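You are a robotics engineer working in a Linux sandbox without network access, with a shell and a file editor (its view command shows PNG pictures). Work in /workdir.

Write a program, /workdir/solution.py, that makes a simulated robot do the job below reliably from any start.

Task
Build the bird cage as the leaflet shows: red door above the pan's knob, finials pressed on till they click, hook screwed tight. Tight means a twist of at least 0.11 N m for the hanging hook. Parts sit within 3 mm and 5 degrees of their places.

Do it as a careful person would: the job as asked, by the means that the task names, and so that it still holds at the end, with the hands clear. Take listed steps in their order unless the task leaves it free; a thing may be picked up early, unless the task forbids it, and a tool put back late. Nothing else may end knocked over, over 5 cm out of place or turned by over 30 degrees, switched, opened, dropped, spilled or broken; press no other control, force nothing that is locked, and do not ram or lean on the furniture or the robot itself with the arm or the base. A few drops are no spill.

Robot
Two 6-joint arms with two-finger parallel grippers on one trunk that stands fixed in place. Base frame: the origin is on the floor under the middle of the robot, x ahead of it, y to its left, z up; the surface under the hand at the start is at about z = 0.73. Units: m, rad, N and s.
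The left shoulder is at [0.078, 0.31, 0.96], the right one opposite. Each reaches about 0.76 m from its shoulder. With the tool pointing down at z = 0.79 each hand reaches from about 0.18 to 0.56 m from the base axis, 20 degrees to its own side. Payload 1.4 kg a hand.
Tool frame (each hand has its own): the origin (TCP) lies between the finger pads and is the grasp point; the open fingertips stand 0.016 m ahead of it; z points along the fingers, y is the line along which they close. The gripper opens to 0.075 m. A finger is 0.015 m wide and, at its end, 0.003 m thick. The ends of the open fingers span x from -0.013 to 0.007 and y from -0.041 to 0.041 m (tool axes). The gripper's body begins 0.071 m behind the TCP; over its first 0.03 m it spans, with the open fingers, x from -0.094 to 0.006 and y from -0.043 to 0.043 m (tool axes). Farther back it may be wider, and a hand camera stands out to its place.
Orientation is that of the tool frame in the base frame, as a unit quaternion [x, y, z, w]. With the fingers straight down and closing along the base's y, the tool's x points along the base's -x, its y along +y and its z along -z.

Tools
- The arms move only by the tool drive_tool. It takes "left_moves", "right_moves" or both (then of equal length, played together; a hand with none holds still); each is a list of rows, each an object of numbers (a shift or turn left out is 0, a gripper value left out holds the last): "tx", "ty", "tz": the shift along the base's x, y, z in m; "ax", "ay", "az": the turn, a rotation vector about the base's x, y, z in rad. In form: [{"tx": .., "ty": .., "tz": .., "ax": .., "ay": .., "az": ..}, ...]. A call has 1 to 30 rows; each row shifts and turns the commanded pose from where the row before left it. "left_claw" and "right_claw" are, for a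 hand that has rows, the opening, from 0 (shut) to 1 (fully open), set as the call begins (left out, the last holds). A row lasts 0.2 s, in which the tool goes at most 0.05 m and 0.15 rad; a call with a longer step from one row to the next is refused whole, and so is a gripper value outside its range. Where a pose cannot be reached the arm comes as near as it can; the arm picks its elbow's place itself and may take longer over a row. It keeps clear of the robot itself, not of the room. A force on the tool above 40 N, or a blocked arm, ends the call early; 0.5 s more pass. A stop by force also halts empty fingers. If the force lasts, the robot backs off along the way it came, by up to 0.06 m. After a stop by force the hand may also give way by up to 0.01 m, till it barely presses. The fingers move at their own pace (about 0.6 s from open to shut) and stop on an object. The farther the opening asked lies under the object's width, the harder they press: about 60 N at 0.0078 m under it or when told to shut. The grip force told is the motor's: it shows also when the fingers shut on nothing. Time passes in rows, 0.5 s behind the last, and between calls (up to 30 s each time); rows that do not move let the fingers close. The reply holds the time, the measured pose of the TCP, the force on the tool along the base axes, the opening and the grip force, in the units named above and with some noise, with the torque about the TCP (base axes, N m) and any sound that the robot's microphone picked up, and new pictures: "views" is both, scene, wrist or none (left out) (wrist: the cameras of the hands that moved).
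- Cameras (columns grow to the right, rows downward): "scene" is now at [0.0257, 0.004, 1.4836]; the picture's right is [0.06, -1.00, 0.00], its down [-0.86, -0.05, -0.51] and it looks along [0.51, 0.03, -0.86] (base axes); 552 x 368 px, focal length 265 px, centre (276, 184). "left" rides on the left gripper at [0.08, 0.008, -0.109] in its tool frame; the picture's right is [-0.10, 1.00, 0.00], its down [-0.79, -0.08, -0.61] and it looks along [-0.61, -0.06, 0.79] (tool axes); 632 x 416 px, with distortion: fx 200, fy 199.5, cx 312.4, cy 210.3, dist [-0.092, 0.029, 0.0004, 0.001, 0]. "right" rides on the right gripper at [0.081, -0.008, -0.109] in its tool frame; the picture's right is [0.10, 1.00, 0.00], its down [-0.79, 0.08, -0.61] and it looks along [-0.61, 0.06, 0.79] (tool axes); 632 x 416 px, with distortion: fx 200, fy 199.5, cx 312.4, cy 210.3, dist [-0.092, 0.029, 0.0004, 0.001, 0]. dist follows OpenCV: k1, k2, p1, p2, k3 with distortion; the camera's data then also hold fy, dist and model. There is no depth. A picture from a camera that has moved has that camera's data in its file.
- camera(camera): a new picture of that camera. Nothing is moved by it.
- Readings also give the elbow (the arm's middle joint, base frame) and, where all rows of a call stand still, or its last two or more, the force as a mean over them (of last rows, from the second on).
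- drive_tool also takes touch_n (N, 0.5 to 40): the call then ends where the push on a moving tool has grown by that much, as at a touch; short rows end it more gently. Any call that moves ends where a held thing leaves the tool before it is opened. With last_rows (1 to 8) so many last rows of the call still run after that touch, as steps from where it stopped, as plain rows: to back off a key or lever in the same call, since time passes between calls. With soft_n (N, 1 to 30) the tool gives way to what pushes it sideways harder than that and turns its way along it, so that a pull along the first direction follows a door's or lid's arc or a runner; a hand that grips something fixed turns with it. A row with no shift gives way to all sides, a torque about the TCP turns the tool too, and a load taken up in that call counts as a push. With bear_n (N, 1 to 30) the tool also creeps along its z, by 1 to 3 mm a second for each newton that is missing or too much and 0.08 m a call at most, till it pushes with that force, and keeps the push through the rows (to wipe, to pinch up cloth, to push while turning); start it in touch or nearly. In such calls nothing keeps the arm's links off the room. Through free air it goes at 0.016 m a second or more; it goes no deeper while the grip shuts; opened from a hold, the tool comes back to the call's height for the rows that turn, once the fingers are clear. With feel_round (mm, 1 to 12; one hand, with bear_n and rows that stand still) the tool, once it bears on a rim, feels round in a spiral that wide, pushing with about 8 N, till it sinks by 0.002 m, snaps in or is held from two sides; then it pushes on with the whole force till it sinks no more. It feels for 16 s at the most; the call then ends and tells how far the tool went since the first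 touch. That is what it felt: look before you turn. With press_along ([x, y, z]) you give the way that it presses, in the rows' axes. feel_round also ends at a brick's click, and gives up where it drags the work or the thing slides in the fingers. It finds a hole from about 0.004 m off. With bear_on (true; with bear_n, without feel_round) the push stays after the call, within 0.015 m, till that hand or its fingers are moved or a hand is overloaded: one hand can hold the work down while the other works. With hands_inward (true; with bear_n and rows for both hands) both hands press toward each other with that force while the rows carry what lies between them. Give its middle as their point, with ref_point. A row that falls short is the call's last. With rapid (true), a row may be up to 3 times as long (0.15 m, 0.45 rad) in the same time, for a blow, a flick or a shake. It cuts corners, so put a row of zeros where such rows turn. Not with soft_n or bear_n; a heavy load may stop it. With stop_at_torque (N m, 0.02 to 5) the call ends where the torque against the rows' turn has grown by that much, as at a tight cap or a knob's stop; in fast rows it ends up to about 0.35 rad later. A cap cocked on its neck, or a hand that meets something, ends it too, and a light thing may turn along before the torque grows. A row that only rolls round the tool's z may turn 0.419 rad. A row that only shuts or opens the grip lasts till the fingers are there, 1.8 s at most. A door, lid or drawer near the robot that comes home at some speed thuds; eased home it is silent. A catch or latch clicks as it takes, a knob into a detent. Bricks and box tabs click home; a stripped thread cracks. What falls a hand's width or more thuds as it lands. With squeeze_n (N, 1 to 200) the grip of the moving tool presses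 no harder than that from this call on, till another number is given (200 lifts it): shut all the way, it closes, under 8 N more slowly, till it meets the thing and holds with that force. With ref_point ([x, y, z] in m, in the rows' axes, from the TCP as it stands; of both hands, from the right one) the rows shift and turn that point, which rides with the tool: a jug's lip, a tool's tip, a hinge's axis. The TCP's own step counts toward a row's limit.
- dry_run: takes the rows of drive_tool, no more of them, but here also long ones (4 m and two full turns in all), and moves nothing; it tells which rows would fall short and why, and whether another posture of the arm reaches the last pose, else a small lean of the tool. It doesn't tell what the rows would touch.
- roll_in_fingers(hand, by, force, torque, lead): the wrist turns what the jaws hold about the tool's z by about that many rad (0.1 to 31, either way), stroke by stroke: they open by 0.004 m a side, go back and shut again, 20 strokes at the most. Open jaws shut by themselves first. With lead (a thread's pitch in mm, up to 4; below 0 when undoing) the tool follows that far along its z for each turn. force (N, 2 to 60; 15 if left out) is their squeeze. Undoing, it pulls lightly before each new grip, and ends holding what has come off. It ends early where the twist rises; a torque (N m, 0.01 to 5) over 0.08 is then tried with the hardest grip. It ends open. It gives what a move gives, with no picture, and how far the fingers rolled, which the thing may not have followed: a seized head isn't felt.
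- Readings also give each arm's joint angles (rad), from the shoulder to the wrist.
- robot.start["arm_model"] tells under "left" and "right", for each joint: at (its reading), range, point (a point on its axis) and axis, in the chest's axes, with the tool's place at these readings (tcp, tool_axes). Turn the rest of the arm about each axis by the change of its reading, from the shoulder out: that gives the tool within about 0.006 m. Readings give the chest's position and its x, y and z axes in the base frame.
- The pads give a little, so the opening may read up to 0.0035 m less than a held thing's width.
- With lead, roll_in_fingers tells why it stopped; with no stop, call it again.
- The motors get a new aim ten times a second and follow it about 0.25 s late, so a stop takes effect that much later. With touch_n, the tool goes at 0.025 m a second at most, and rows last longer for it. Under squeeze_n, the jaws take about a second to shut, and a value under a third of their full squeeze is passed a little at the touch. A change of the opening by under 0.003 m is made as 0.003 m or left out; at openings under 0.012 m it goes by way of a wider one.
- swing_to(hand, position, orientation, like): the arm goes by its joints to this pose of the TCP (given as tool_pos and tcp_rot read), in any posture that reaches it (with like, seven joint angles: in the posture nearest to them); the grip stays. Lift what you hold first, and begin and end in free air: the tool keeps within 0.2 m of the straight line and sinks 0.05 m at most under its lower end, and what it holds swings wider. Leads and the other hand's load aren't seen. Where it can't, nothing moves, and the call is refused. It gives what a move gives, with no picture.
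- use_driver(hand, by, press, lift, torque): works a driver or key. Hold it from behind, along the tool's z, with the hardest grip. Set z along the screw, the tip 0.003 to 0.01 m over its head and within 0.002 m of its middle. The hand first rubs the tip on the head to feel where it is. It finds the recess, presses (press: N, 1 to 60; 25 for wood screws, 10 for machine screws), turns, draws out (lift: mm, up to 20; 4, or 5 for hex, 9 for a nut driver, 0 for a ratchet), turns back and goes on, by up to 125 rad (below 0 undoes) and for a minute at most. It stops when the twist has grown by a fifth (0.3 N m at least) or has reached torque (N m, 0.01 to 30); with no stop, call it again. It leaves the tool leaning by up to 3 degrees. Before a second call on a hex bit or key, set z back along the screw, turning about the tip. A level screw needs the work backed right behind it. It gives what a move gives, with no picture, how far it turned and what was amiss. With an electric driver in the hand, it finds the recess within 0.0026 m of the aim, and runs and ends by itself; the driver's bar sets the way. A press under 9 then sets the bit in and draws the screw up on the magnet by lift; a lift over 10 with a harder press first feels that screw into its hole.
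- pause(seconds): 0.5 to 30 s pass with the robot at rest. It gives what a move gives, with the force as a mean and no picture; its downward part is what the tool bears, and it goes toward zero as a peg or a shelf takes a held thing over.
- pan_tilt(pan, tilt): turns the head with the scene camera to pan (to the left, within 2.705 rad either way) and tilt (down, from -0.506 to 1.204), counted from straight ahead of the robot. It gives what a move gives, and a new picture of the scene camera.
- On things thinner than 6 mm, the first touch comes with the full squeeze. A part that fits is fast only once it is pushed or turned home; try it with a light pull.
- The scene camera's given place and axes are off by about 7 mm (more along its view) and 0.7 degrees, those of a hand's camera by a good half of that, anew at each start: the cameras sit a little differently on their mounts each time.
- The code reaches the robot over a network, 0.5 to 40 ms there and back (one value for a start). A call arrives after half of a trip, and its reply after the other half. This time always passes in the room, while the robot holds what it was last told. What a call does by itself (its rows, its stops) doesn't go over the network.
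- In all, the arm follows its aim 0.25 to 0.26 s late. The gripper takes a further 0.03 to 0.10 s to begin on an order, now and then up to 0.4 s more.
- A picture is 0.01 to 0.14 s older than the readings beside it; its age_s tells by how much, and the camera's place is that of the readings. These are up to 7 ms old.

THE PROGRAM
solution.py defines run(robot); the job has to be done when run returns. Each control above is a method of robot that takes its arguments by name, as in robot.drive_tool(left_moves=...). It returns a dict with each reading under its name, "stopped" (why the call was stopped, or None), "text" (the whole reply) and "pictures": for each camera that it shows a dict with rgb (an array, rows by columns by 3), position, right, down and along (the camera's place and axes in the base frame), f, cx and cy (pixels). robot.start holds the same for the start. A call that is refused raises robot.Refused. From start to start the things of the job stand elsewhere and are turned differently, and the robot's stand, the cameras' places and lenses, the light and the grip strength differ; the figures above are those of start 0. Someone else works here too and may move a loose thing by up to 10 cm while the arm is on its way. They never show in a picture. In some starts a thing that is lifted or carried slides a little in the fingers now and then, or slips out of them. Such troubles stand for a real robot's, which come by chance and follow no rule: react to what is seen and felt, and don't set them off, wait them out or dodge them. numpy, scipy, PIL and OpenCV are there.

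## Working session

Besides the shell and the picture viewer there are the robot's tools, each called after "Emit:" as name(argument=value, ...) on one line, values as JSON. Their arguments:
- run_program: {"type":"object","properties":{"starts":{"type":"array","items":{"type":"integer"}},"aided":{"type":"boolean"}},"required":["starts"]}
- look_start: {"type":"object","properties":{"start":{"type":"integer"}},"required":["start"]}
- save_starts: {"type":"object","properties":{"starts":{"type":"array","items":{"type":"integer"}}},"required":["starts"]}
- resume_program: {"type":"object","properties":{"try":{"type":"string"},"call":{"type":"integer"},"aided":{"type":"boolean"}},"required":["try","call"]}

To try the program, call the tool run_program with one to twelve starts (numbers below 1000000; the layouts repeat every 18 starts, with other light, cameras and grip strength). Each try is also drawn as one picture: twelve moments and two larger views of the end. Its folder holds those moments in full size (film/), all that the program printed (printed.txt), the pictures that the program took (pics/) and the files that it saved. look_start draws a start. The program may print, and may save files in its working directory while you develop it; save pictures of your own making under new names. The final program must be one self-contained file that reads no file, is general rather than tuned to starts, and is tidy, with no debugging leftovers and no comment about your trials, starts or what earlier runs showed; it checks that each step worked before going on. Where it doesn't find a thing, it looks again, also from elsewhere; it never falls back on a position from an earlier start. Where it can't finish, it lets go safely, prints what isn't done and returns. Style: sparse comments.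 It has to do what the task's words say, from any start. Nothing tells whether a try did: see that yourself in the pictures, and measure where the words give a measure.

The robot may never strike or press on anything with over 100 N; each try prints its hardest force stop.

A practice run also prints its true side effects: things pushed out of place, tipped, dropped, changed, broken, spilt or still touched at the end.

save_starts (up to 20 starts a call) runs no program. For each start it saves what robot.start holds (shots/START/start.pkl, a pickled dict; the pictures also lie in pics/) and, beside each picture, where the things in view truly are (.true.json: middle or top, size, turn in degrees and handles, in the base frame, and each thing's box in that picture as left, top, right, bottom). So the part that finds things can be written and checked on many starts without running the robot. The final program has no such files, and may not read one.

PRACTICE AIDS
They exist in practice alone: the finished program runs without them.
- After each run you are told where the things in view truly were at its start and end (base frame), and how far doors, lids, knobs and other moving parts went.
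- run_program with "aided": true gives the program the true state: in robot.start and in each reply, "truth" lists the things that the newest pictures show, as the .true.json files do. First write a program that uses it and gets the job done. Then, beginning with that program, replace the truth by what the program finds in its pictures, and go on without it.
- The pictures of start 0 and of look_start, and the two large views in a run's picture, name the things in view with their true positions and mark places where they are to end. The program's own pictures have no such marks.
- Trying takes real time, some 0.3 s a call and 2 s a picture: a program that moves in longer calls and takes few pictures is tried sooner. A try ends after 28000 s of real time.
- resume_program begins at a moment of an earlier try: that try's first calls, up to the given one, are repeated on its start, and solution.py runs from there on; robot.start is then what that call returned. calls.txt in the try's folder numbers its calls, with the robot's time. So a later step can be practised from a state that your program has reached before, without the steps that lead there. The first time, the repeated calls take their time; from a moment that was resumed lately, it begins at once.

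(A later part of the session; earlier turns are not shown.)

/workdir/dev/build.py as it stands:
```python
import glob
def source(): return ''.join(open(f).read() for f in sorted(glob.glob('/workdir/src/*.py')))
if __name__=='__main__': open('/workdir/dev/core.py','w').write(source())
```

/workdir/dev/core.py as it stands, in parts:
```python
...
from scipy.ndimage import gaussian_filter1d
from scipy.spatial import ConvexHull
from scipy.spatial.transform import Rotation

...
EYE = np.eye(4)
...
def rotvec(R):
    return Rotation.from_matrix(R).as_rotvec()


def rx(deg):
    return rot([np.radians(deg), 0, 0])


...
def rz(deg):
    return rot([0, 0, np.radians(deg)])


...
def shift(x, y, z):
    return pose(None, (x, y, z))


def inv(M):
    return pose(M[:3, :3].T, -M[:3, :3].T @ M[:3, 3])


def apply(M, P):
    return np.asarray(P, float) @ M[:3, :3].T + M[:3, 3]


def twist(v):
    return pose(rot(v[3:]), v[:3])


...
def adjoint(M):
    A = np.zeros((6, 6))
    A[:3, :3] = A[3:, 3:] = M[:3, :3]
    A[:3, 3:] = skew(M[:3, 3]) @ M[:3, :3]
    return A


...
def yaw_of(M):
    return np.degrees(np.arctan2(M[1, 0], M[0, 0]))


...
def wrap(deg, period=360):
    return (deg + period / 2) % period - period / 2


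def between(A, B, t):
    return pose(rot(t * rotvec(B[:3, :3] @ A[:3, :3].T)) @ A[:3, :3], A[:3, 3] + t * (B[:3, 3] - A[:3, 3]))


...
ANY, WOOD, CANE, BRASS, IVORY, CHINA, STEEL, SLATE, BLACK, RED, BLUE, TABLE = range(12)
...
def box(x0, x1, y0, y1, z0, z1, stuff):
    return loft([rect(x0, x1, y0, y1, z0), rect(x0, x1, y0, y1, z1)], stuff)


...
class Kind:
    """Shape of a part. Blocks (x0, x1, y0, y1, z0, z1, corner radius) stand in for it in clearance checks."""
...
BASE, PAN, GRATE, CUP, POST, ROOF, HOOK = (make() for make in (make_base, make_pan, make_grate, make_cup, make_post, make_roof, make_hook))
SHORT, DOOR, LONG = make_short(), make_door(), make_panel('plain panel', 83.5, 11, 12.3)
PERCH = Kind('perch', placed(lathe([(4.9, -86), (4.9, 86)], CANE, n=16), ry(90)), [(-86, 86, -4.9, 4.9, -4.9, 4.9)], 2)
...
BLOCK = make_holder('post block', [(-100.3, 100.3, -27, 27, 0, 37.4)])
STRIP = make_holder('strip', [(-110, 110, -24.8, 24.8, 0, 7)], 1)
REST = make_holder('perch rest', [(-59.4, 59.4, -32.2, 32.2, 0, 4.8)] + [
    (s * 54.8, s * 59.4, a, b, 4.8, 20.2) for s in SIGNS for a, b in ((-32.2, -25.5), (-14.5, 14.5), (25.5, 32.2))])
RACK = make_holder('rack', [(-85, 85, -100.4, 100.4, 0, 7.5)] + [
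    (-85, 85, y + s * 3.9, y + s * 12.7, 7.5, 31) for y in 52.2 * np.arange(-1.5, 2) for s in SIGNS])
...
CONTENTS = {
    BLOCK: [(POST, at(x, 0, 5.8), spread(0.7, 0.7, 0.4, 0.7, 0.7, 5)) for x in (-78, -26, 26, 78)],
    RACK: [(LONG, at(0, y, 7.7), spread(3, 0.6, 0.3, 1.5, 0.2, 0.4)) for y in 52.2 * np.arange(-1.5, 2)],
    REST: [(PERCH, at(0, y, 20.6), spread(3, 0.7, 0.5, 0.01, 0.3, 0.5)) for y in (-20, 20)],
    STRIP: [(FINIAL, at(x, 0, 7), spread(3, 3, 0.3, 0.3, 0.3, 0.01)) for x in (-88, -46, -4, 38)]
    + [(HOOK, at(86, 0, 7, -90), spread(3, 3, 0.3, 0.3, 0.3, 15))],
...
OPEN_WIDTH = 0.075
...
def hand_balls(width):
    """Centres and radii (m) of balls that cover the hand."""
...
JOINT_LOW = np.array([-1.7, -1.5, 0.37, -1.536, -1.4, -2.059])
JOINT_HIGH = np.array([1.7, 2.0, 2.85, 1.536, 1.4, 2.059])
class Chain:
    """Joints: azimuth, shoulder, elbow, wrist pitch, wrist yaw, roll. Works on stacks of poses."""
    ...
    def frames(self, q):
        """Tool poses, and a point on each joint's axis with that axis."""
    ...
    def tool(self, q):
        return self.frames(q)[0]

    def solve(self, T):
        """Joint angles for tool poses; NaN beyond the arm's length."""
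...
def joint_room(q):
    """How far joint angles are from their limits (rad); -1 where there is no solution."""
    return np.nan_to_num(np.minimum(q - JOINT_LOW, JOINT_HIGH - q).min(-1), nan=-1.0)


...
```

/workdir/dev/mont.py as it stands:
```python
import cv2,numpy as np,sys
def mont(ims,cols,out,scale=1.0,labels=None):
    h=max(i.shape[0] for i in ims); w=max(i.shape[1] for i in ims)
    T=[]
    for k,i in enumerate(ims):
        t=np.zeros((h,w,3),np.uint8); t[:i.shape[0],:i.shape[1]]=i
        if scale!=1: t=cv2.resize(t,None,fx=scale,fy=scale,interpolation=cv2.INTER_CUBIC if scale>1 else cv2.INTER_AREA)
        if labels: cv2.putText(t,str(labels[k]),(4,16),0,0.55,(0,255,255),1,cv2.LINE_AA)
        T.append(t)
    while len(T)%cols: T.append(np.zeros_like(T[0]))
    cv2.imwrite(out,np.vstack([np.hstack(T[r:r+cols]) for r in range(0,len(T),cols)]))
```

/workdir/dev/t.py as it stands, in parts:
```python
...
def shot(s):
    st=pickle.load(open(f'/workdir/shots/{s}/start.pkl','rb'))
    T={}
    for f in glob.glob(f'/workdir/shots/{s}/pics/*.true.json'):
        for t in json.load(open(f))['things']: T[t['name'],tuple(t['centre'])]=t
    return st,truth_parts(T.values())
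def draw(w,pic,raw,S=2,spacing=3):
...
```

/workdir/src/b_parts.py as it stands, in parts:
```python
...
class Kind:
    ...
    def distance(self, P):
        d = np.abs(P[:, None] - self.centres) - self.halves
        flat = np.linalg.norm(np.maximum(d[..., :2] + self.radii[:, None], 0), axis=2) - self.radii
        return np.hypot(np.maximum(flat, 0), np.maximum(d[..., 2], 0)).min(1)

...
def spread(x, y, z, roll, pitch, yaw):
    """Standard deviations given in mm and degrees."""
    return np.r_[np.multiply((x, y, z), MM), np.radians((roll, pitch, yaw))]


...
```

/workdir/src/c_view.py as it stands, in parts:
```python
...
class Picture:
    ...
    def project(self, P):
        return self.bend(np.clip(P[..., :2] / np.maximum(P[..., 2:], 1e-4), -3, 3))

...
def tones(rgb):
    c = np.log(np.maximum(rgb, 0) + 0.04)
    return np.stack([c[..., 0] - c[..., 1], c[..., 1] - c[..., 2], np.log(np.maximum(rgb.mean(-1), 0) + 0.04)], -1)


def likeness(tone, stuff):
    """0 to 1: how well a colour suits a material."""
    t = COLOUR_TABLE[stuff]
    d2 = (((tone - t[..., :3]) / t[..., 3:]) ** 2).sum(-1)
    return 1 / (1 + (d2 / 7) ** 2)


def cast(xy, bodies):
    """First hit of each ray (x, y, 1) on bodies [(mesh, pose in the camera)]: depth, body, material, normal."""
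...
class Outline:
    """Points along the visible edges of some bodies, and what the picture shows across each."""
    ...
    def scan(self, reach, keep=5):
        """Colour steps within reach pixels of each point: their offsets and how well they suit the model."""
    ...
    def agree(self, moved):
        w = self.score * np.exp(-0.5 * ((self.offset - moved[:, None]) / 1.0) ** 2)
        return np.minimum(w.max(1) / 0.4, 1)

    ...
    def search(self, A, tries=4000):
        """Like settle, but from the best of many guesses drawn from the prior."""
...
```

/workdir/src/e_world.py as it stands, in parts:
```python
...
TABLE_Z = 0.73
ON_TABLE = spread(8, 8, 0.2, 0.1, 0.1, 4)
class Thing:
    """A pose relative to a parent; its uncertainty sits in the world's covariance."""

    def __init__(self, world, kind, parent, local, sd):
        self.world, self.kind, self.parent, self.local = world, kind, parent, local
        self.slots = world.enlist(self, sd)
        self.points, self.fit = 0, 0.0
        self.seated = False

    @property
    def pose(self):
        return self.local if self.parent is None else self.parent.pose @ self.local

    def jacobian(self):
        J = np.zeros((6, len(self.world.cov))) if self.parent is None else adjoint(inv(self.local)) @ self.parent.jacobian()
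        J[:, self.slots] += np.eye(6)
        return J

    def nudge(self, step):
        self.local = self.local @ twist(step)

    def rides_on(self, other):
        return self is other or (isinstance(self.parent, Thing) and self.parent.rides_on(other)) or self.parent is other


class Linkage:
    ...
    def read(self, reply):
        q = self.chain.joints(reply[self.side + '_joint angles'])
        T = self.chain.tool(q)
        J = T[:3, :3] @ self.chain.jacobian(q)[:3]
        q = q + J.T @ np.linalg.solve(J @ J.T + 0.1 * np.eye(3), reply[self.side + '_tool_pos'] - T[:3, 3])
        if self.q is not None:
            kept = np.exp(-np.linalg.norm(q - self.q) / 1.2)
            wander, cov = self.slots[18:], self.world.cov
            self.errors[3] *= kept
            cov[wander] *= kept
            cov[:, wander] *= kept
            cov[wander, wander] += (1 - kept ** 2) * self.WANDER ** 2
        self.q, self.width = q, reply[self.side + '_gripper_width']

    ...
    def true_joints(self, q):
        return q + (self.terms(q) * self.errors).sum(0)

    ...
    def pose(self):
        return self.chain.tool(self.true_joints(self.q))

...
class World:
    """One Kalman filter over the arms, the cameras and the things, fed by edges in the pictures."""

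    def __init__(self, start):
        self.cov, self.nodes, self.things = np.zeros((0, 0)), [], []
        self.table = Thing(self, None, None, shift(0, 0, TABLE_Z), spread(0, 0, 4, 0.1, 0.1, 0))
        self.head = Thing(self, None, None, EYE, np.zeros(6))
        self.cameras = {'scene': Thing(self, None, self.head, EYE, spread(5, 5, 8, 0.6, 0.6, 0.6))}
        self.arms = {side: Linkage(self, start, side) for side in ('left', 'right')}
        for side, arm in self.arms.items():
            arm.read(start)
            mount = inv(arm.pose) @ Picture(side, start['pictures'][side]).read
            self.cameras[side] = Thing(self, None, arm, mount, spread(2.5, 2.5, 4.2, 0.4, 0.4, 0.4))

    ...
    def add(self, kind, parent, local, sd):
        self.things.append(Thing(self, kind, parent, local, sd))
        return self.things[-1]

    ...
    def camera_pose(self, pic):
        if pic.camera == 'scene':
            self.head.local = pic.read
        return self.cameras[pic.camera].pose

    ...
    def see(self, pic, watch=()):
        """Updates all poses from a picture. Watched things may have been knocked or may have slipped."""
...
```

```bash
cd /workdir && sed -i 's/J @ J.T + 0.1 \* np.eye(3)/J @ J.T + 0.02 * np.eye(3)/' src/e_world.py && cat > src/f_find.py <<'E'


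# ---------------------------------------------------------------- finding things on the table

class Pattern:
    """Coloured points on a thing, on what it holds and on the table around it."""

    def __init__(self, kind):
        self.kind = kind
        self.members = [(kind, EYE)] + [(k, M) for k, M, _ in CONTENTS.get(kind, ())]
        rng = np.random.default_rng(0)
        corners = np.concatenate([apply(M, k.mesh.corners) for k, M in self.members])
        points, stuffs = [], []
        for azimuth in range(0, 360, 90):
            eye = pose(rz(azimuth) @ rx(150), (0, 0, 0)) @ shift(0, 0, -1)
            seen = apply(inv(eye), corners)
            seen = seen[:, :2] / seen[:, 2:]
            xy = rng.uniform(seen.min(0), seen.max(0), (1500, 2))
            depth, _, stuff, _ = cast(xy, [(k.mesh, inv(eye) @ M) for k, M in self.members])
            points.append(apply(eye, np.c_[xy, np.ones(len(xy))] * depth[:, None]))
            stuffs.append(stuff)
        points, stuffs = np.concatenate(points), np.concatenate(stuffs)
        present = [s for s in np.unique(stuffs) if s not in (ANY, BLUE)]
        share = np.sqrt([(stuffs == s).sum() for s in present])
        pick = np.concatenate([rng.choice(np.flatnonzero(stuffs == s), int(n)) for s, n in zip(present, 110 * share / share.sum())])
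        around = np.c_[rng.uniform(kind.low[:2] - 0.02, kind.high[:2] + 0.02, (3000, 2)), np.zeros(3000)]
        gap = np.min([k.distance(apply(inv(M), around + (0, 0, z))) for k, M in self.members for z in (0, 0.02)], 0)
        around = around[(gap > 0.007) & (gap < 0.02)][:60 if kind.turns == 0 else 30]
        order = rng.permutation(len(pick) + len(around))
        self.points = np.r_[points[pick], around][order]
        self.stuff = np.r_[stuffs[pick], np.full(len(around), TABLE)][order]
        self.size = np.linalg.norm(kind.high[:2] - kind.low[:2]) / 2


class Finder:
    def __init__(self, world, pic):
        self.world, self.pic = world, pic
        self.view = inv(world.camera_pose(pic))
        self.ground = world.table.pose
        tone = tones(cv2.GaussianBlur(pic.rgb, (0, 0), 0.7))
        window = 2 * int(0.06 * pic.f[0] / (world.camera_pose(pic)[2, 3] - TABLE_Z)) + 1
        level = cv2.medianBlur(np.clip(tone[..., 2] * 50 + 160, 0, 255).astype(np.uint8), min(window, 101))
        lift = tone[..., 2] - (level.astype(np.float32) - 160) / 50
        self.maps = np.array([likeness(tone, s) for s in range(TABLE + 1)], np.float32)
        grey = likeness(tone * (1, 1, 0), TABLE)
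        self.maps[TABLE] = grey * np.clip(1.5 - np.maximum(lift / 0.12, -lift / 0.4), 0, 1)
        self.maps[CHINA] = likeness(tone * (1, 1, 0) + (0, 0, 0.3), CHINA) * np.clip(lift / 0.2, 0, 1)
        self.maps[IVORY] = likeness(tone * (1, 1, 0) + (0, 0, 0.5), IVORY) * np.clip(lift / 0.3, 0, 1)
        self.maps[SLATE] = likeness(tone * (1, 1, 0) - (0, 0, 0.5), SLATE) * np.clip(-lift / 0.25, 0, 1)
        self.maps[STEEL] *= np.clip((-tone[..., 0] - tone[..., 1]) / 0.08, 0, 1)
        self.maps[:, [0, -1]] = self.maps[:, :, [0, -1]] = 0
        self.coarse = np.array([cv2.blur(cv2.dilate(m, np.ones((3, 3))), (3, 3)) for m in self.maps])

    def colour_score(self, pattern, places, count, maps):
        M = self.view @ self.ground
        P, scores = pattern.points[:count].astype(np.float32), []
        for part in np.array_split(places.astype(np.float32), len(places) // 8000 + 1):
            c, s = np.cos(np.radians(part[:, 2:])), np.sin(np.radians(part[:, 2:]))
            Q = np.stack([part[:, :1] + c * P[:, 0] - s * P[:, 1], part[:, 1:2] + s * P[:, 0] + c * P[:, 1], P[:, 2] + 0 * c], -1)
            uv = np.clip(np.rint(self.pic.project(apply(M, Q))), 0, self.pic.size - 1).astype(int)
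            scores.append(maps[pattern.stuff[:count], uv[..., 1], uv[..., 0]].mean(1))
        return np.concatenate(scores)

    def candidates(self, pattern, low, high, others, keep=5):
        """Best places (x, y, yaw) by colour, within a rectangle and clear of the other things."""
        step = np.clip(pattern.size / 6, 0.004, 0.014)
        grid = np.stack(np.meshgrid(np.arange(low[0], high[0], step), np.arange(low[1], high[1], step), [0]), -1).reshape(-1, 3)
        for thing in others:
            local = apply(inv(thing.pose) @ self.ground, grid)[:, :2]
            grid = grid[~((local > thing.kind.low[:2] - 0.008) & (local < thing.kind.high[:2] + 0.008)).all(1)]
        turns = pattern.kind.turns
        yaws = np.arange(0, 360 / turns, 12) if turns else [0]
        places = np.concatenate([grid + (0, 0, yaw) for yaw in yaws])
        places = places[np.argsort(-self.colour_score(pattern, places, 20, self.coarse))[:6000]]
        rng, jitter = np.random.default_rng(0), np.array([step, step, 12 * (turns > 0)]) / 2
        for scale, count, maps in ((1, 500, self.coarse), (0.6, 200, self.maps), (0.3, 200, self.maps)):
            places = places[np.argsort(-self.colour_score(pattern, places, None, maps))]
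            cells = np.unique(np.floor(places / (jitter * scale * 2 + 1e-9)), axis=0, return_index=True)[1]
            places = places[np.sort(cells)[:count]]
            places = np.r_[places, np.repeat(places, 6, 0) + rng.normal(size=(6 * len(places), 3)) * jitter * scale]
        scores, found = self.colour_score(pattern, places, None, self.maps), []
        while len(found) < keep and scores.max() > 0:
            k = scores.argmax()
            found.append((scores[k], self.ground @ pose(rz(places[k, 2]), np.r_[places[k, :2], 0])))
            scores[(np.linalg.norm(places[:, :2] - places[k, :2], axis=1) < 0.025) & (np.abs(wrap(places[:, 2] - places[k, 2])) < 40)] = 0
        return found

    def edge_score(self, members, X, sd=spread(4, 4, 0.5, 0.2, 0.2, 3)):
        """Share of the edges that are found, after settling the pose on them."""
        share = 0.0
        for scale in (1, 0.4):
            o = Outline(self.pic, [(k.mesh, self.view @ X @ M) for k, M in members], range(len(members)), 2)
            if len(o.uv) < 12:
                return 0.0, X
            A = o.gain @ adjoint(self.view @ X) * sd * scale
            o.scan(np.clip(3 * np.linalg.norm(A, axis=1).max(), 4, 30))
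            z = o.search(A, 600)
            share, X = o.agree(A @ z).mean(), X @ twist(z * sd * scale)
        return share, X

    def find(self, pattern, low, high, others):
        """(score, pose) of the likeliest places, best first."""
        found = []
        for colour, X in self.candidates(pattern, low, high, others):
            edges, X = self.edge_score(pattern.members, X)
            found.append((colour + 0.5 * edges, X, colour, edges))
        return sorted(found, key=lambda f: -f[0])
E
cat > dev/tf.py <<'E'
exec(open('/workdir/dev/t.py').read())
t=time.time(); PAT={k:Pattern(k) for k in (BASE,ROOF,GRATE,PAN,RACK,BLOCK,REST,STRIP,CUP)}; print(time.time()-t)
ims=[]
for s in eval(sys.argv[1]):
    st,TP=shot(s); w=World(st); pic=Picture('scene',st['pictures']['scene']); t=time.time(); F=Finder(w,pic); out=[]
    for k in list(PAT)+[CUP]:
        f=F.find(PAT[k],(.2,-.62),(.75,.62),w.things); sc,X,c,e=f[0]
        ref={RACK:(DOOR,LONG,SHORT),BLOCK:(POST,),REST:(PERCH,)}.get(k,(k,))
        T=[M for kk,M in TP if kk in ref]
        if k is not CUP and T: T=[pose(T[0][:3,:3],np.mean([M[:3,3] for M in T],0))]
        d=min([(np.linalg.norm((M-X)[:2,3])*1000,wrap(yaw_of(M)-yaw_of(X),360/(k.turns or 360))) for M in T] or [(0,0)])
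        out.append(f'{k.name[:5]} {c:.2f}/{e:.2f}({sc-f[1][0]:.2f}) {d[0]:.0f},{d[1]:.0f}'+('!!' if d[0]>25 or abs(d[1])>10 else ''))
        th=w.add(k,w.table,inv(w.table.pose)@X,ON_TABLE)
        for kk,M,sd in CONTENTS.get(k,()): w.add(kk,th,M,sd)
    print(s,'%.1fs'%(time.time()-t),' | '.join(out))
    ims.append(draw(w,pic,st['pictures']['scene']['rgb'])[120:560,100:1000])
mont(ims[:8],2,'v/a.png',1)
E
python3 dev/tf.py "range(18)"
```

```text
0.07036495208740234
0 3.6s base 0.84/0.94(0.01) 13,-179!! | roof 0.66/0.58(0.20) 14,-1 | grate 0.72/0.81(0.34) 12,-1 | pan 0.85/0.69(0.38) 10,-0 | rack 0.49/0.58(0.13) 14,-4 | post  0.60/0.87(0.27) 13,0 | perch 0.59/0.73(0.07) 14,-0 | strip 0.54/0.22(0.02) 0,0 | cup 0.80/0.61(0.14) 15,0 | cup 0.85/0.24(0.02) 374,0!!
1 3.5s base 0.84/0.95(0.00) 12,0 | roof 0.87/0.92(0.44) 15,-0 | grate 0.69/0.87(0.37) 12,-0 | pan 0.84/0.71(0.21) 11,-1 | rack 0.54/0.72(0.17) 12,-1 | post  0.53/0.76(0.26) 8,1 | perch 0.63/0.70(0.13) 12,0 | strip 0.66/0.57(0.19) 0,0 | cup 0.89/0.87(0.07) 14,-0 | cup 0.85/0.80(0.24) 11,0
2 3.2s base 0.87/0.98(0.02) 3,0 | roof 0.56/0.36(0.07) 637,-78!! | grate 0.72/0.83(0.36) 4,0 | pan 0.86/0.76(0.29) 3,-0 | rack 0.49/0.34(0.01) 141,79!! | post  0.56/0.76(0.18) 8,-1 | perch 0.51/0.35(0.01) 413,-3!! | strip 0.59/0.22(0.04) 0,0 | cup 0.81/0.35(0.01) 451,0!! | cup 0.79/0.80(0.20) 10,0
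3 3.3s base 0.82/0.91(0.00) 3,-180!! | roof 0.60/0.54(0.11) 8,1 | grate 0.69/0.90(0.32) 7,0 | pan 0.83/0.77(0.37) 3,-0 | rack 0.48/0.34(0.01) 86,9!! | post  0.56/0.68(0.19) 4,1 | perch 0.60/0.70(0.10) 3,-0 | strip 0.67/0.60(0.13) 0,0 | cup 0.89/0.95(0.35) 8,0 | cup 0.84/0.35(0.03) 542,0!!
4 2.8s base 0.82/0.92(0.02) 5,-179!! | roof 0.81/0.86(0.36) 7,-0 | grate 0.66/0.84(0.30) 4,1 | pan 0.83/0.62(0.18) 2,2 | rack 0.51/0.35(0.02) 95,7!! | post  0.54/0.75(0.28) 8,1 | perch 0.56/0.13(0.01) 757,-6!! | strip 0.65/0.59(0.10) 0,0 | cup 0.88/0.62(0.22) 7,-0 | cup 0.84/0.28(0.01) 621,-0!!Traceback (most recent call last):
  File "/workdir/dev/tf.py", line 12, in <module>
    out.append(f'{k.name[:5]} {c:.2f}/{e:.2f}({sc-f[1][0]:.2f}) {d[0]:.0f},{d[1]:.0f}'+('!!' if d[0]>25 or abs(d[1])>10 else ''))
                                                  ~^^^
IndexError: list index out of range
```

```bash
cd /workdir && sed -i 's/sc-f\[1\]\[0\]/sc-(f+[[0]])[1][0]/' dev/tf.py && python3 dev/tf.py "[0,2,3,4,5,6]" >/dev/null
```

```text
(no output)
```

View /workdir/v/a.png

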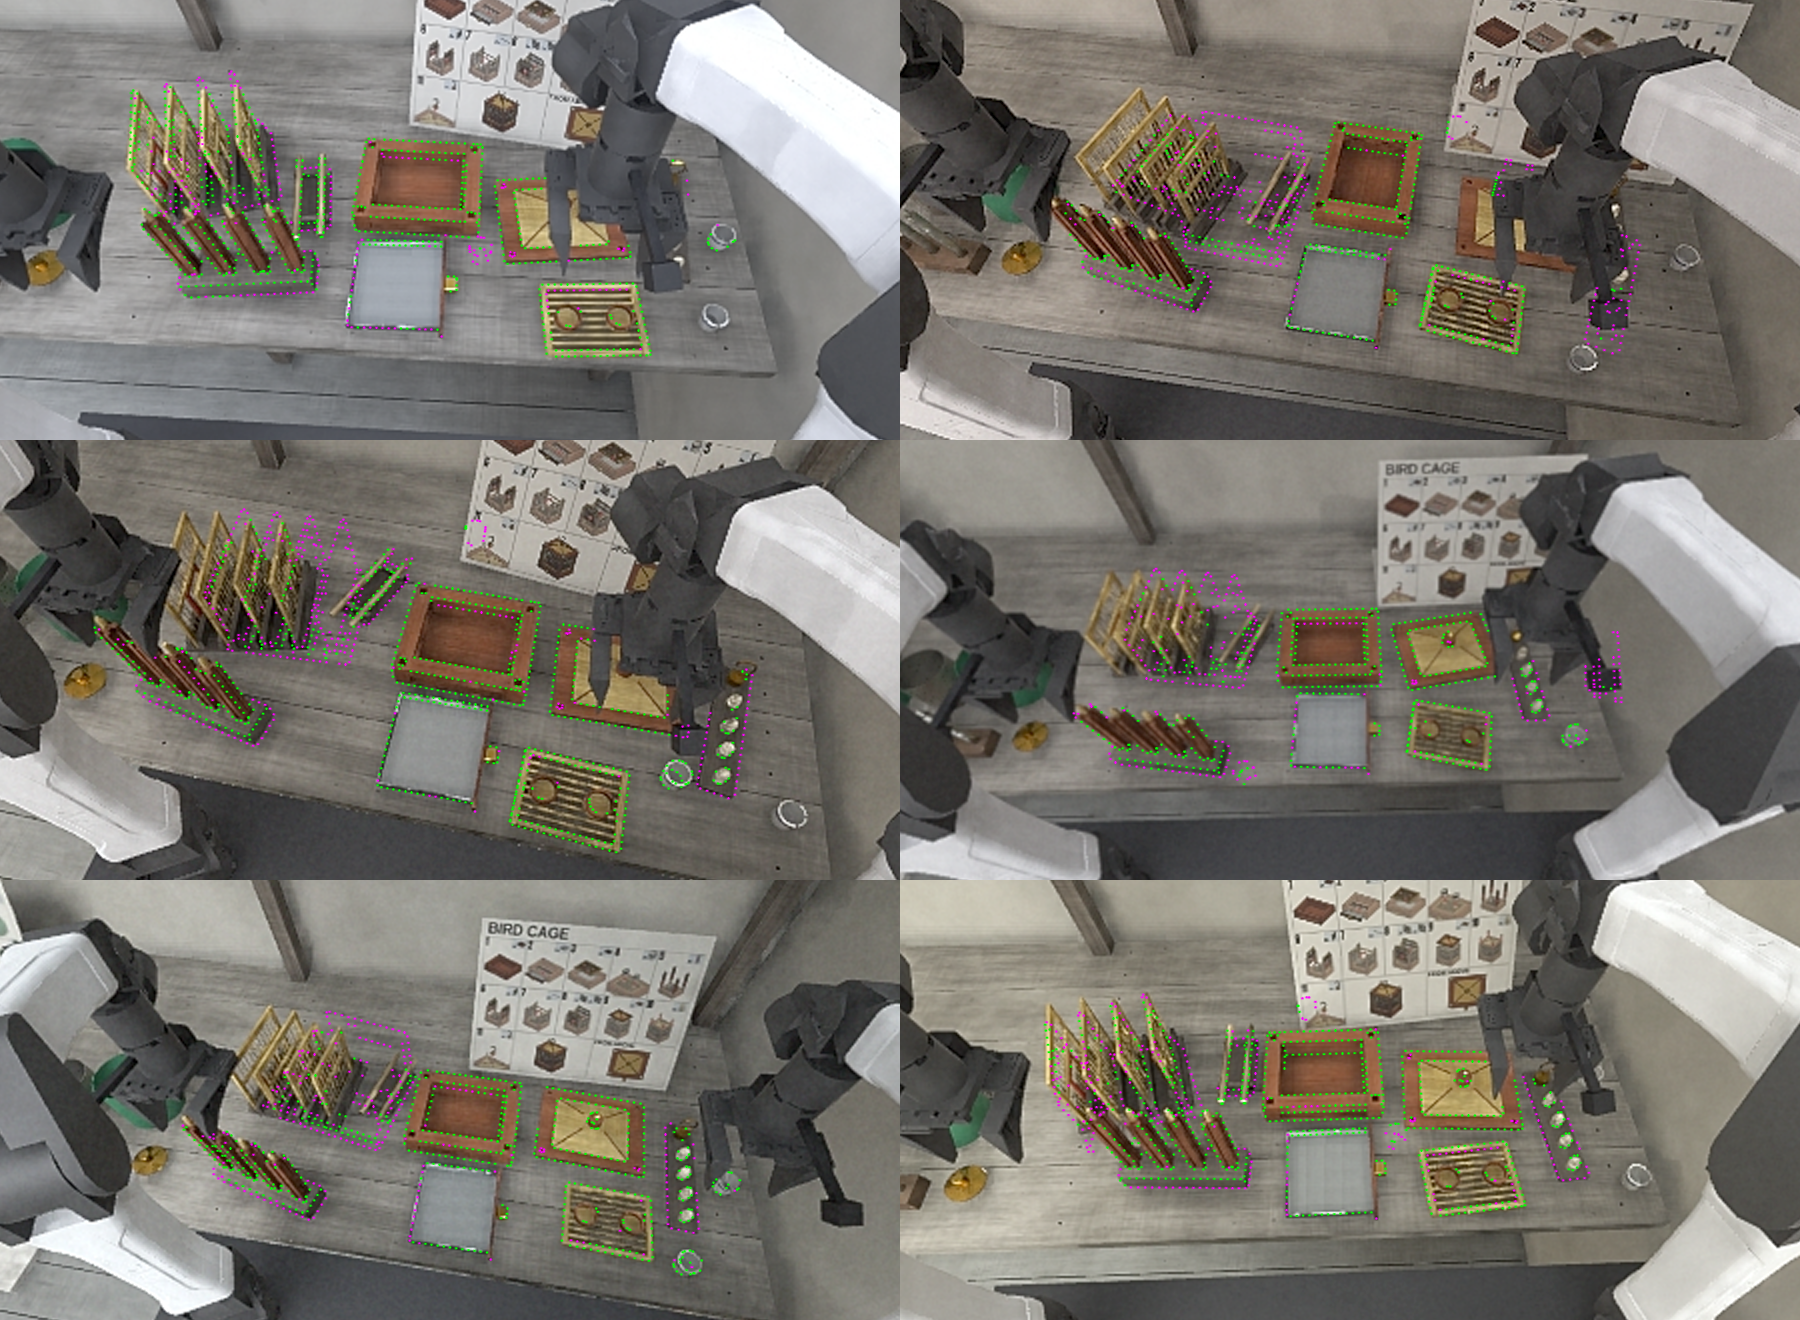

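```bash
cd /workdir && python3 - <<'E'
p='/workdir/src/a_geo.py'; s=open(p).read()
s=s.replace("from scipy.spatial import ConvexHull\n","from scipy.sparse.csgraph import dijkstra\n")
open(p,'w').write(s)
p='/workdir/src/e_world.py'; s=open(p).read()
s=s.replace("""        self.cov, self.nodes, self.things = np.zeros((0, 0)), [], []
""","""        self.cov, self.nodes, self.things, self.fences = np.zeros((0, 0)), [], [], []
""")
s=s.replace("""    @property
    def pose(self):
        return self.chain.tool(self.true_joints(self.q))
""","""    def bias(self, Q):
        \"\"\"Quick estimate of the errors at many postures.\"\"\"
        return self.true_joints(self.q) - self.q + (Q - self.q) * self.errors[1]

    def reach(self, T):
        \"\"\"Readings at which the tool is about at these poses.\"\"\"
        Q = self.chain.solve(T)
        return Q - self.bias(Q)

    def aim(self, T):
        q = self.reach(T)
        return q + self.chain.solve(T) - self.true_joints(q)

    @property
    def pose(self):
        return self.chain.tool(self.true_joints(self.q))
""")
open(p,'w').write(s)
E
cat > src/g_plan.py <<'E'


# ---------------------------------------------------------------- keeping clear

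FAR = 0.04
JOINT_SPAN = np.array([0.5, 0.45, 0.4, 0.25, 0.2, 0.12])
TRUNK = Kind('trunk', box(0, 1, 0, 1, 0, 1, ANY), [(-300, 150, -450, 450, 0, 925), (-100, 80, -60, 60, 900, 1600)], 1)


def link_balls(points):
    """Balls along the upper arm, forearm and wrist; points as Chain.frames gives them."""
    S, E, P, W = (points[..., k, :] for k in (1, 2, 3, 4))
    centres = [S + t * (E - S) for t in (0.1, 0.4, 0.7, 1)] + [E + t * (P - E) for t in (0.25, 0.5, 0.75, 1)] + [W]
    return np.stack(centres, -2), np.array([0.06, 0.06, 0.06, 0.06, 0.055, 0.05, 0.05, 0.05, 0.047])


def load_points(world, arm):
    """Points on whatever a hand carries, in the tool frame."""
    loads = [apply(inv(arm.pose) @ t.pose, t.kind.points) for t in world.things if t.rides_on(arm)]
    return np.concatenate(loads + [np.zeros((0, 3))])


class Space:
    """Clearance of one arm from the things, the fences around them, the trunk and the other arm."""

    def __init__(self, world, arm, width, skip=(), load=None, alone=False):
        self.arm, self.floor = arm, world.table.pose[2, 3]
        self.obstacles = [(t.kind, inv(t.pose)) for t in world.things if t not in skip and not t.rides_on(arm)]
        self.obstacles += [(kind, EYE) for kind in world.fences + [TRUNK]]
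        load = load_points(world, arm) if load is None else load
        self.balls = np.r_[hand_balls(width), np.c_[load, np.zeros(len(load))]]
        self.other = None
        if not alone:
            other = next(a for a in world.arms.values() if a is not arm)
            T, points, _ = other.chain.frames(other.true_joints(other.q))
            hand, (links, radii) = hand_balls(other.width), link_balls(points)
            self.other = np.r_[apply(T, hand[:, :3]), links], np.r_[hand[:, 3], radii]

    def clearance(self, Q):
        Q = np.atleast_2d(Q)
        T, points, _ = self.arm.chain.frames(Q + self.arm.bias(Q))
        links, link_radii = link_balls(points)
        P = np.concatenate([self.balls[:, :3] @ T[:, :3, :3].transpose(0, 2, 1) + T[:, None, :3, 3], links[:, 3:]], 1)
        radius = np.tile(np.r_[self.balls[:, 3], link_radii[3:]], len(Q))
        P = P.reshape(-1, 3)
        gap = np.minimum(P[:, 2] - radius - self.floor, FAR)
        for kind, M in self.obstacles:
            local = apply(M, P)
            near = np.flatnonzero(np.maximum(kind.low - local, local - kind.high).max(1) < gap + radius)
            gap[near] = np.minimum(gap[near], kind.distance(local[near]) - radius[near])
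        if self.other is not None:
            centres, radii = self.other
            low, high = (centres - radii[:, None]).min(0), (centres + radii[:, None]).max(0)
            near = np.flatnonzero(np.maximum(low - P, P - high).max(1) < gap + radius)
            for part in np.array_split(near, len(near) // 4000 + 1):
                gap[part] = np.minimum(gap[part], (cdist(P[part], centres) - radii).min(1) - radius[part])
        return gap.reshape(len(Q), -1).min(1)

    def path(self, start, goal, margin=0.022):
        """Postures that lead from start to goal, by a roadmap whose edges are checked only when needed."""
        ends = np.array([start, goal])
        tight = self.clearance(ends) - 0.002

        def free(Q):
            away = np.linalg.norm((Q[:, None] - ends) * JOINT_SPAN, axis=2)
            return self.clearance(Q) >= np.minimum((tight + 0.15 * away).min(1), margin)

        def edge_free(a, b):
            Q = np.linspace(a, b, 3 + int(np.linalg.norm((b - a) * JOINT_SPAN) / 0.012))
            return free(Q[2::4] if len(Q) > 8 else Q[1:2]).all() and free(Q).all()

        if edge_free(start, goal):
            return [goal]
        rng = np.random.default_rng(0)
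        for count, size in ((150, 0.6), (500, 1.0), (1200, 1.6)):
            mix = np.clip(rng.uniform(-0.5, 1.5, (count, 1)), 0, 1)
            T = self.arm.chain.tool(start + mix * (goal - start))
            T[:, :3, 3] += size * rng.normal((-0.03, 0, 0.13), (0.07, 0.07, 0.1), (count, 3))
            T[:, :3, :3] = Rotation.from_rotvec(size * rng.normal(0, 0.3, (count, 3))).as_matrix() @ T[:, :3, :3]
            Q = np.clip(self.arm.chain.solve(T), JOINT_LOW + 0.1, JOINT_HIGH - 0.1)
            Q = Q[joint_room(Q) > 0]
            Q = np.r_[ends, Q[free(Q)]]
            cost, checked = cdist(Q * JOINT_SPAN, Q * JOINT_SPAN) + 0.05, set()
            for _ in range(count // 3):
                total, before = dijkstra(cost, indices=0, return_predecessors=True)
                if not np.isfinite(total[1]):
                    break
                route = [1]
                while route[0]:
                    route.insert(0, before[route[0]])
                for a, b in zip(route, route[1:]):
                    if (a, b) not in checked and not edge_free(Q[a], Q[b]):
                        cost[a, b] = cost[b, a] = np.inf
                        break
                    checked.add((a, b))
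                else:
                    return list(Q[route[1:]])
        return None
E
sed -i 's/^from scipy.spatial.transform/from scipy.spatial.distance import cdist\nfrom scipy.spatial.transform/' src/a_geo.py
cat > src/h_hand.py <<'E'


# ---------------------------------------------------------------- moving a hand

ROW_KEYS = ('tx', 'ty', 'tz', 'ax', 'ay', 'az')
DEADBAND = np.array([2.6, 4.7, 3.8, 2.7, 4.0, 3.0]) * 1e-3


class Trouble(Exception):
    """A step has not worked."""


def row(shift=(0, 0, 0), turn=(0, 0, 0)):
    return dict(zip(ROW_KEYS, map(float, np.r_[shift, turn])))


def row_between(A, B):
    return row(B[:3, 3] - A[:3, 3], rotvec(B[:3, :3] @ A[:3, :3].T))


def steps_between(A, B, step, turn):
    return 1 + int(max(np.linalg.norm(B[:3, 3] - A[:3, 3]) / step, np.linalg.norm(rotvec(B[:3, :3] @ A[:3, :3].T)) / turn))


class Rig:
    """The robot and the world as it is known."""

    def __init__(self, robot):
        self.robot, self.world = robot, World(robot.start)
        self.reply, self.heard = robot.start, ''

    def call(self, name, **arguments):
        try:
            self.reply = getattr(self.robot, name)(**arguments)
        except self.robot.Refused as refusal:
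            raise Trouble(f'{name} was refused: {refusal}')
        self.heard += self.reply['text']
        for side, arm in self.world.arms.items():
            if side + '_joint angles' in self.reply:
                arm.read(self.reply)
        return self.reply

    def picture(self, camera):
        return Picture(camera, self.call('camera', camera=camera)['pictures'][camera])


class Hand:
    def __init__(self, rig, side):
        self.rig, self.side, self.world = rig, side, rig.world
        self.arm = self.world.arms[side]
        self.command = self.arm.q.copy()
        self.force = np.zeros(3)
        self.picture = None

    @property
    def pose(self):
        return self.arm.pose

    def drive(self, rows, width=None, **options):
        """Plays rows; True if they ran to their end."""
        if width is not None:
            options[self.side + '_claw'] = float(np.clip(width / OPEN_WIDTH, 0, 1))
        for k in range(0, len(rows), 30):
            reply = self.rig.call('drive_tool', **{self.side + '_moves': rows[k:k + 30]}, views='none', **options)
            self.force = np.array(reply[self.side + '_force'])
            if reply['stopped'] or 'out of reach' in reply['text']:
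                return False
        return True

    def follow(self, Q, pauses=(), **options):
        """Goes through postures, each a row apart. The command leads each joint by its friction."""
        before, lead = self.arm.q, np.clip(self.command - self.arm.q, -DEADBAND, DEADBAND)
        command, rows = self.command, []
        for k, (a, b) in enumerate(zip([before] + list(Q), Q)):
            lead = np.clip(lead + 4 * (b - a), -DEADBAND, DEADBAND)
            rows += [row_between(*self.arm.chain.tool([command, b + lead]))] + [row()] * (k in pauses)
            command = b + lead
        done = self.drive(rows + [row()], **options)
        moved = done & (np.abs(self.arm.q - before) > DEADBAND)
        self.command = self.arm.q + np.where(moved | (not done), lead, np.clip(command - self.arm.q, -DEADBAND, DEADBAND))
        return done

    def go(self, goal, width=None, skip=()):
        """Travels to a posture along a clear path."""
        space = Space(self.world, self.arm, max(self.arm.width, width or 0), skip)
        corners = space.path(self.arm.q, goal) if joint_room(goal) > 0 else None
        if corners is None:
            raise Trouble(f'no clear way for the {self.side} hand')
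        Q, pauses = [], []
        for a, b in zip([self.arm.q] + corners, corners):
            fine = self.arm.chain.tool(np.linspace(a, b, 9))
            count = max(np.abs(b - a).max() / 0.16, np.linalg.norm(np.diff(fine[:, :3, 3], axis=0), axis=1).max() * 8 / 0.036,
                        max(np.linalg.norm(rotvec(A[:3, :3].T @ B[:3, :3])) for A, B in zip(fine, fine[1:])) * 8 / 0.12)
            Q += list(np.linspace(a, b, int(count) + 2)[1:])
            pauses.append(len(Q) - 1)
        if not self.follow(Q, pauses, width=width):
            raise Trouble(f'the {self.side} hand was stopped on its way')

    def travel(self, T, **options):
        self.go(self.arm.aim(T), **options)

    def line(self, *goals, step=0.015, **options):
        """Moves the tool on straight lines through some poses."""
        Q = []
        for A, B in zip((self.pose,) + goals, goals):
            count = steps_between(A, B, step, 0.08)
            Q += [self.arm.aim(between(A, B, (k + 1) / count)) for k in range(count)]
        if joint_room(np.array(Q)).min() < -0.005:
            raise Trouble(f'out of reach for the {self.side} hand')
        return self.follow(Q, **options)

    def look(self, *watch):
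        self.picture = self.rig.picture(self.side)
        self.world.see(self.picture, watch)
E
cat > solution.py <<'E'
import sys,pickle
sys.path.insert(0,'/workdir/dev')
from core import *
def run(robot):
    rig=Rig(robot); H={s:Hand(rig,s) for s in ('left','right')}
    log=[robot.start]
    for s,h in H.items():
        q=np.array([0.25 if s=='left' else 0,-0.45,1.55,1.0,0,0]); print(s,h.arm.chain.tool(q).round(3))
        h.go(q); print(h.arm.q-q)
    o=rig.call('pan_tilt',pan=0.0,tilt=1.05); log.append(o); print(o['text'])
    o=rig.call('camera',camera='right'); log.append(o); print(o['text'],list(o))
    pickle.dump(log,open('log.pkl','wb'))
E
python3 dev/build.py && python3 - <<'E'
exec(open('/workdir/dev/t.py').read())
st,TP=shot(0); w=World(st); a=w.arms['right']
for q in ([0,-0.45,1.55,1.0,0,0],[0,-0.7,1.7,1.1,0,0]):
    T,pts,_=a.chain.frames(np.array(q)); print(T[:3,2:].T,pts[2:5]); t=time.time(); print(Space(w,a,.075).path(a.q,np.array(q)),time.time()-t)
E
```

```text
[[ 0.86  0.   -0.5 ]
 [ 0.34 -0.3   1.2 ]] [[-0.03 -0.3   1.2 ]
 [ 0.16 -0.3   1.36]
 [ 0.22 -0.3   1.32]]
[array([ 0.  , -0.45,  1.55,  1.  ,  0.  ,  0.  ])] 0.004593610763549805
[[ 0.86  0.   -0.5 ]
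 [ 0.27 -0.3   1.19]] [[-0.09 -0.3   1.16]
 [ 0.08 -0.3   1.34]
 [ 0.15 -0.3   1.31]]
[array([ 0. , -0.7,  1.7,  1.1,  0. ,  0. ])] 0.0040683746337890625
```

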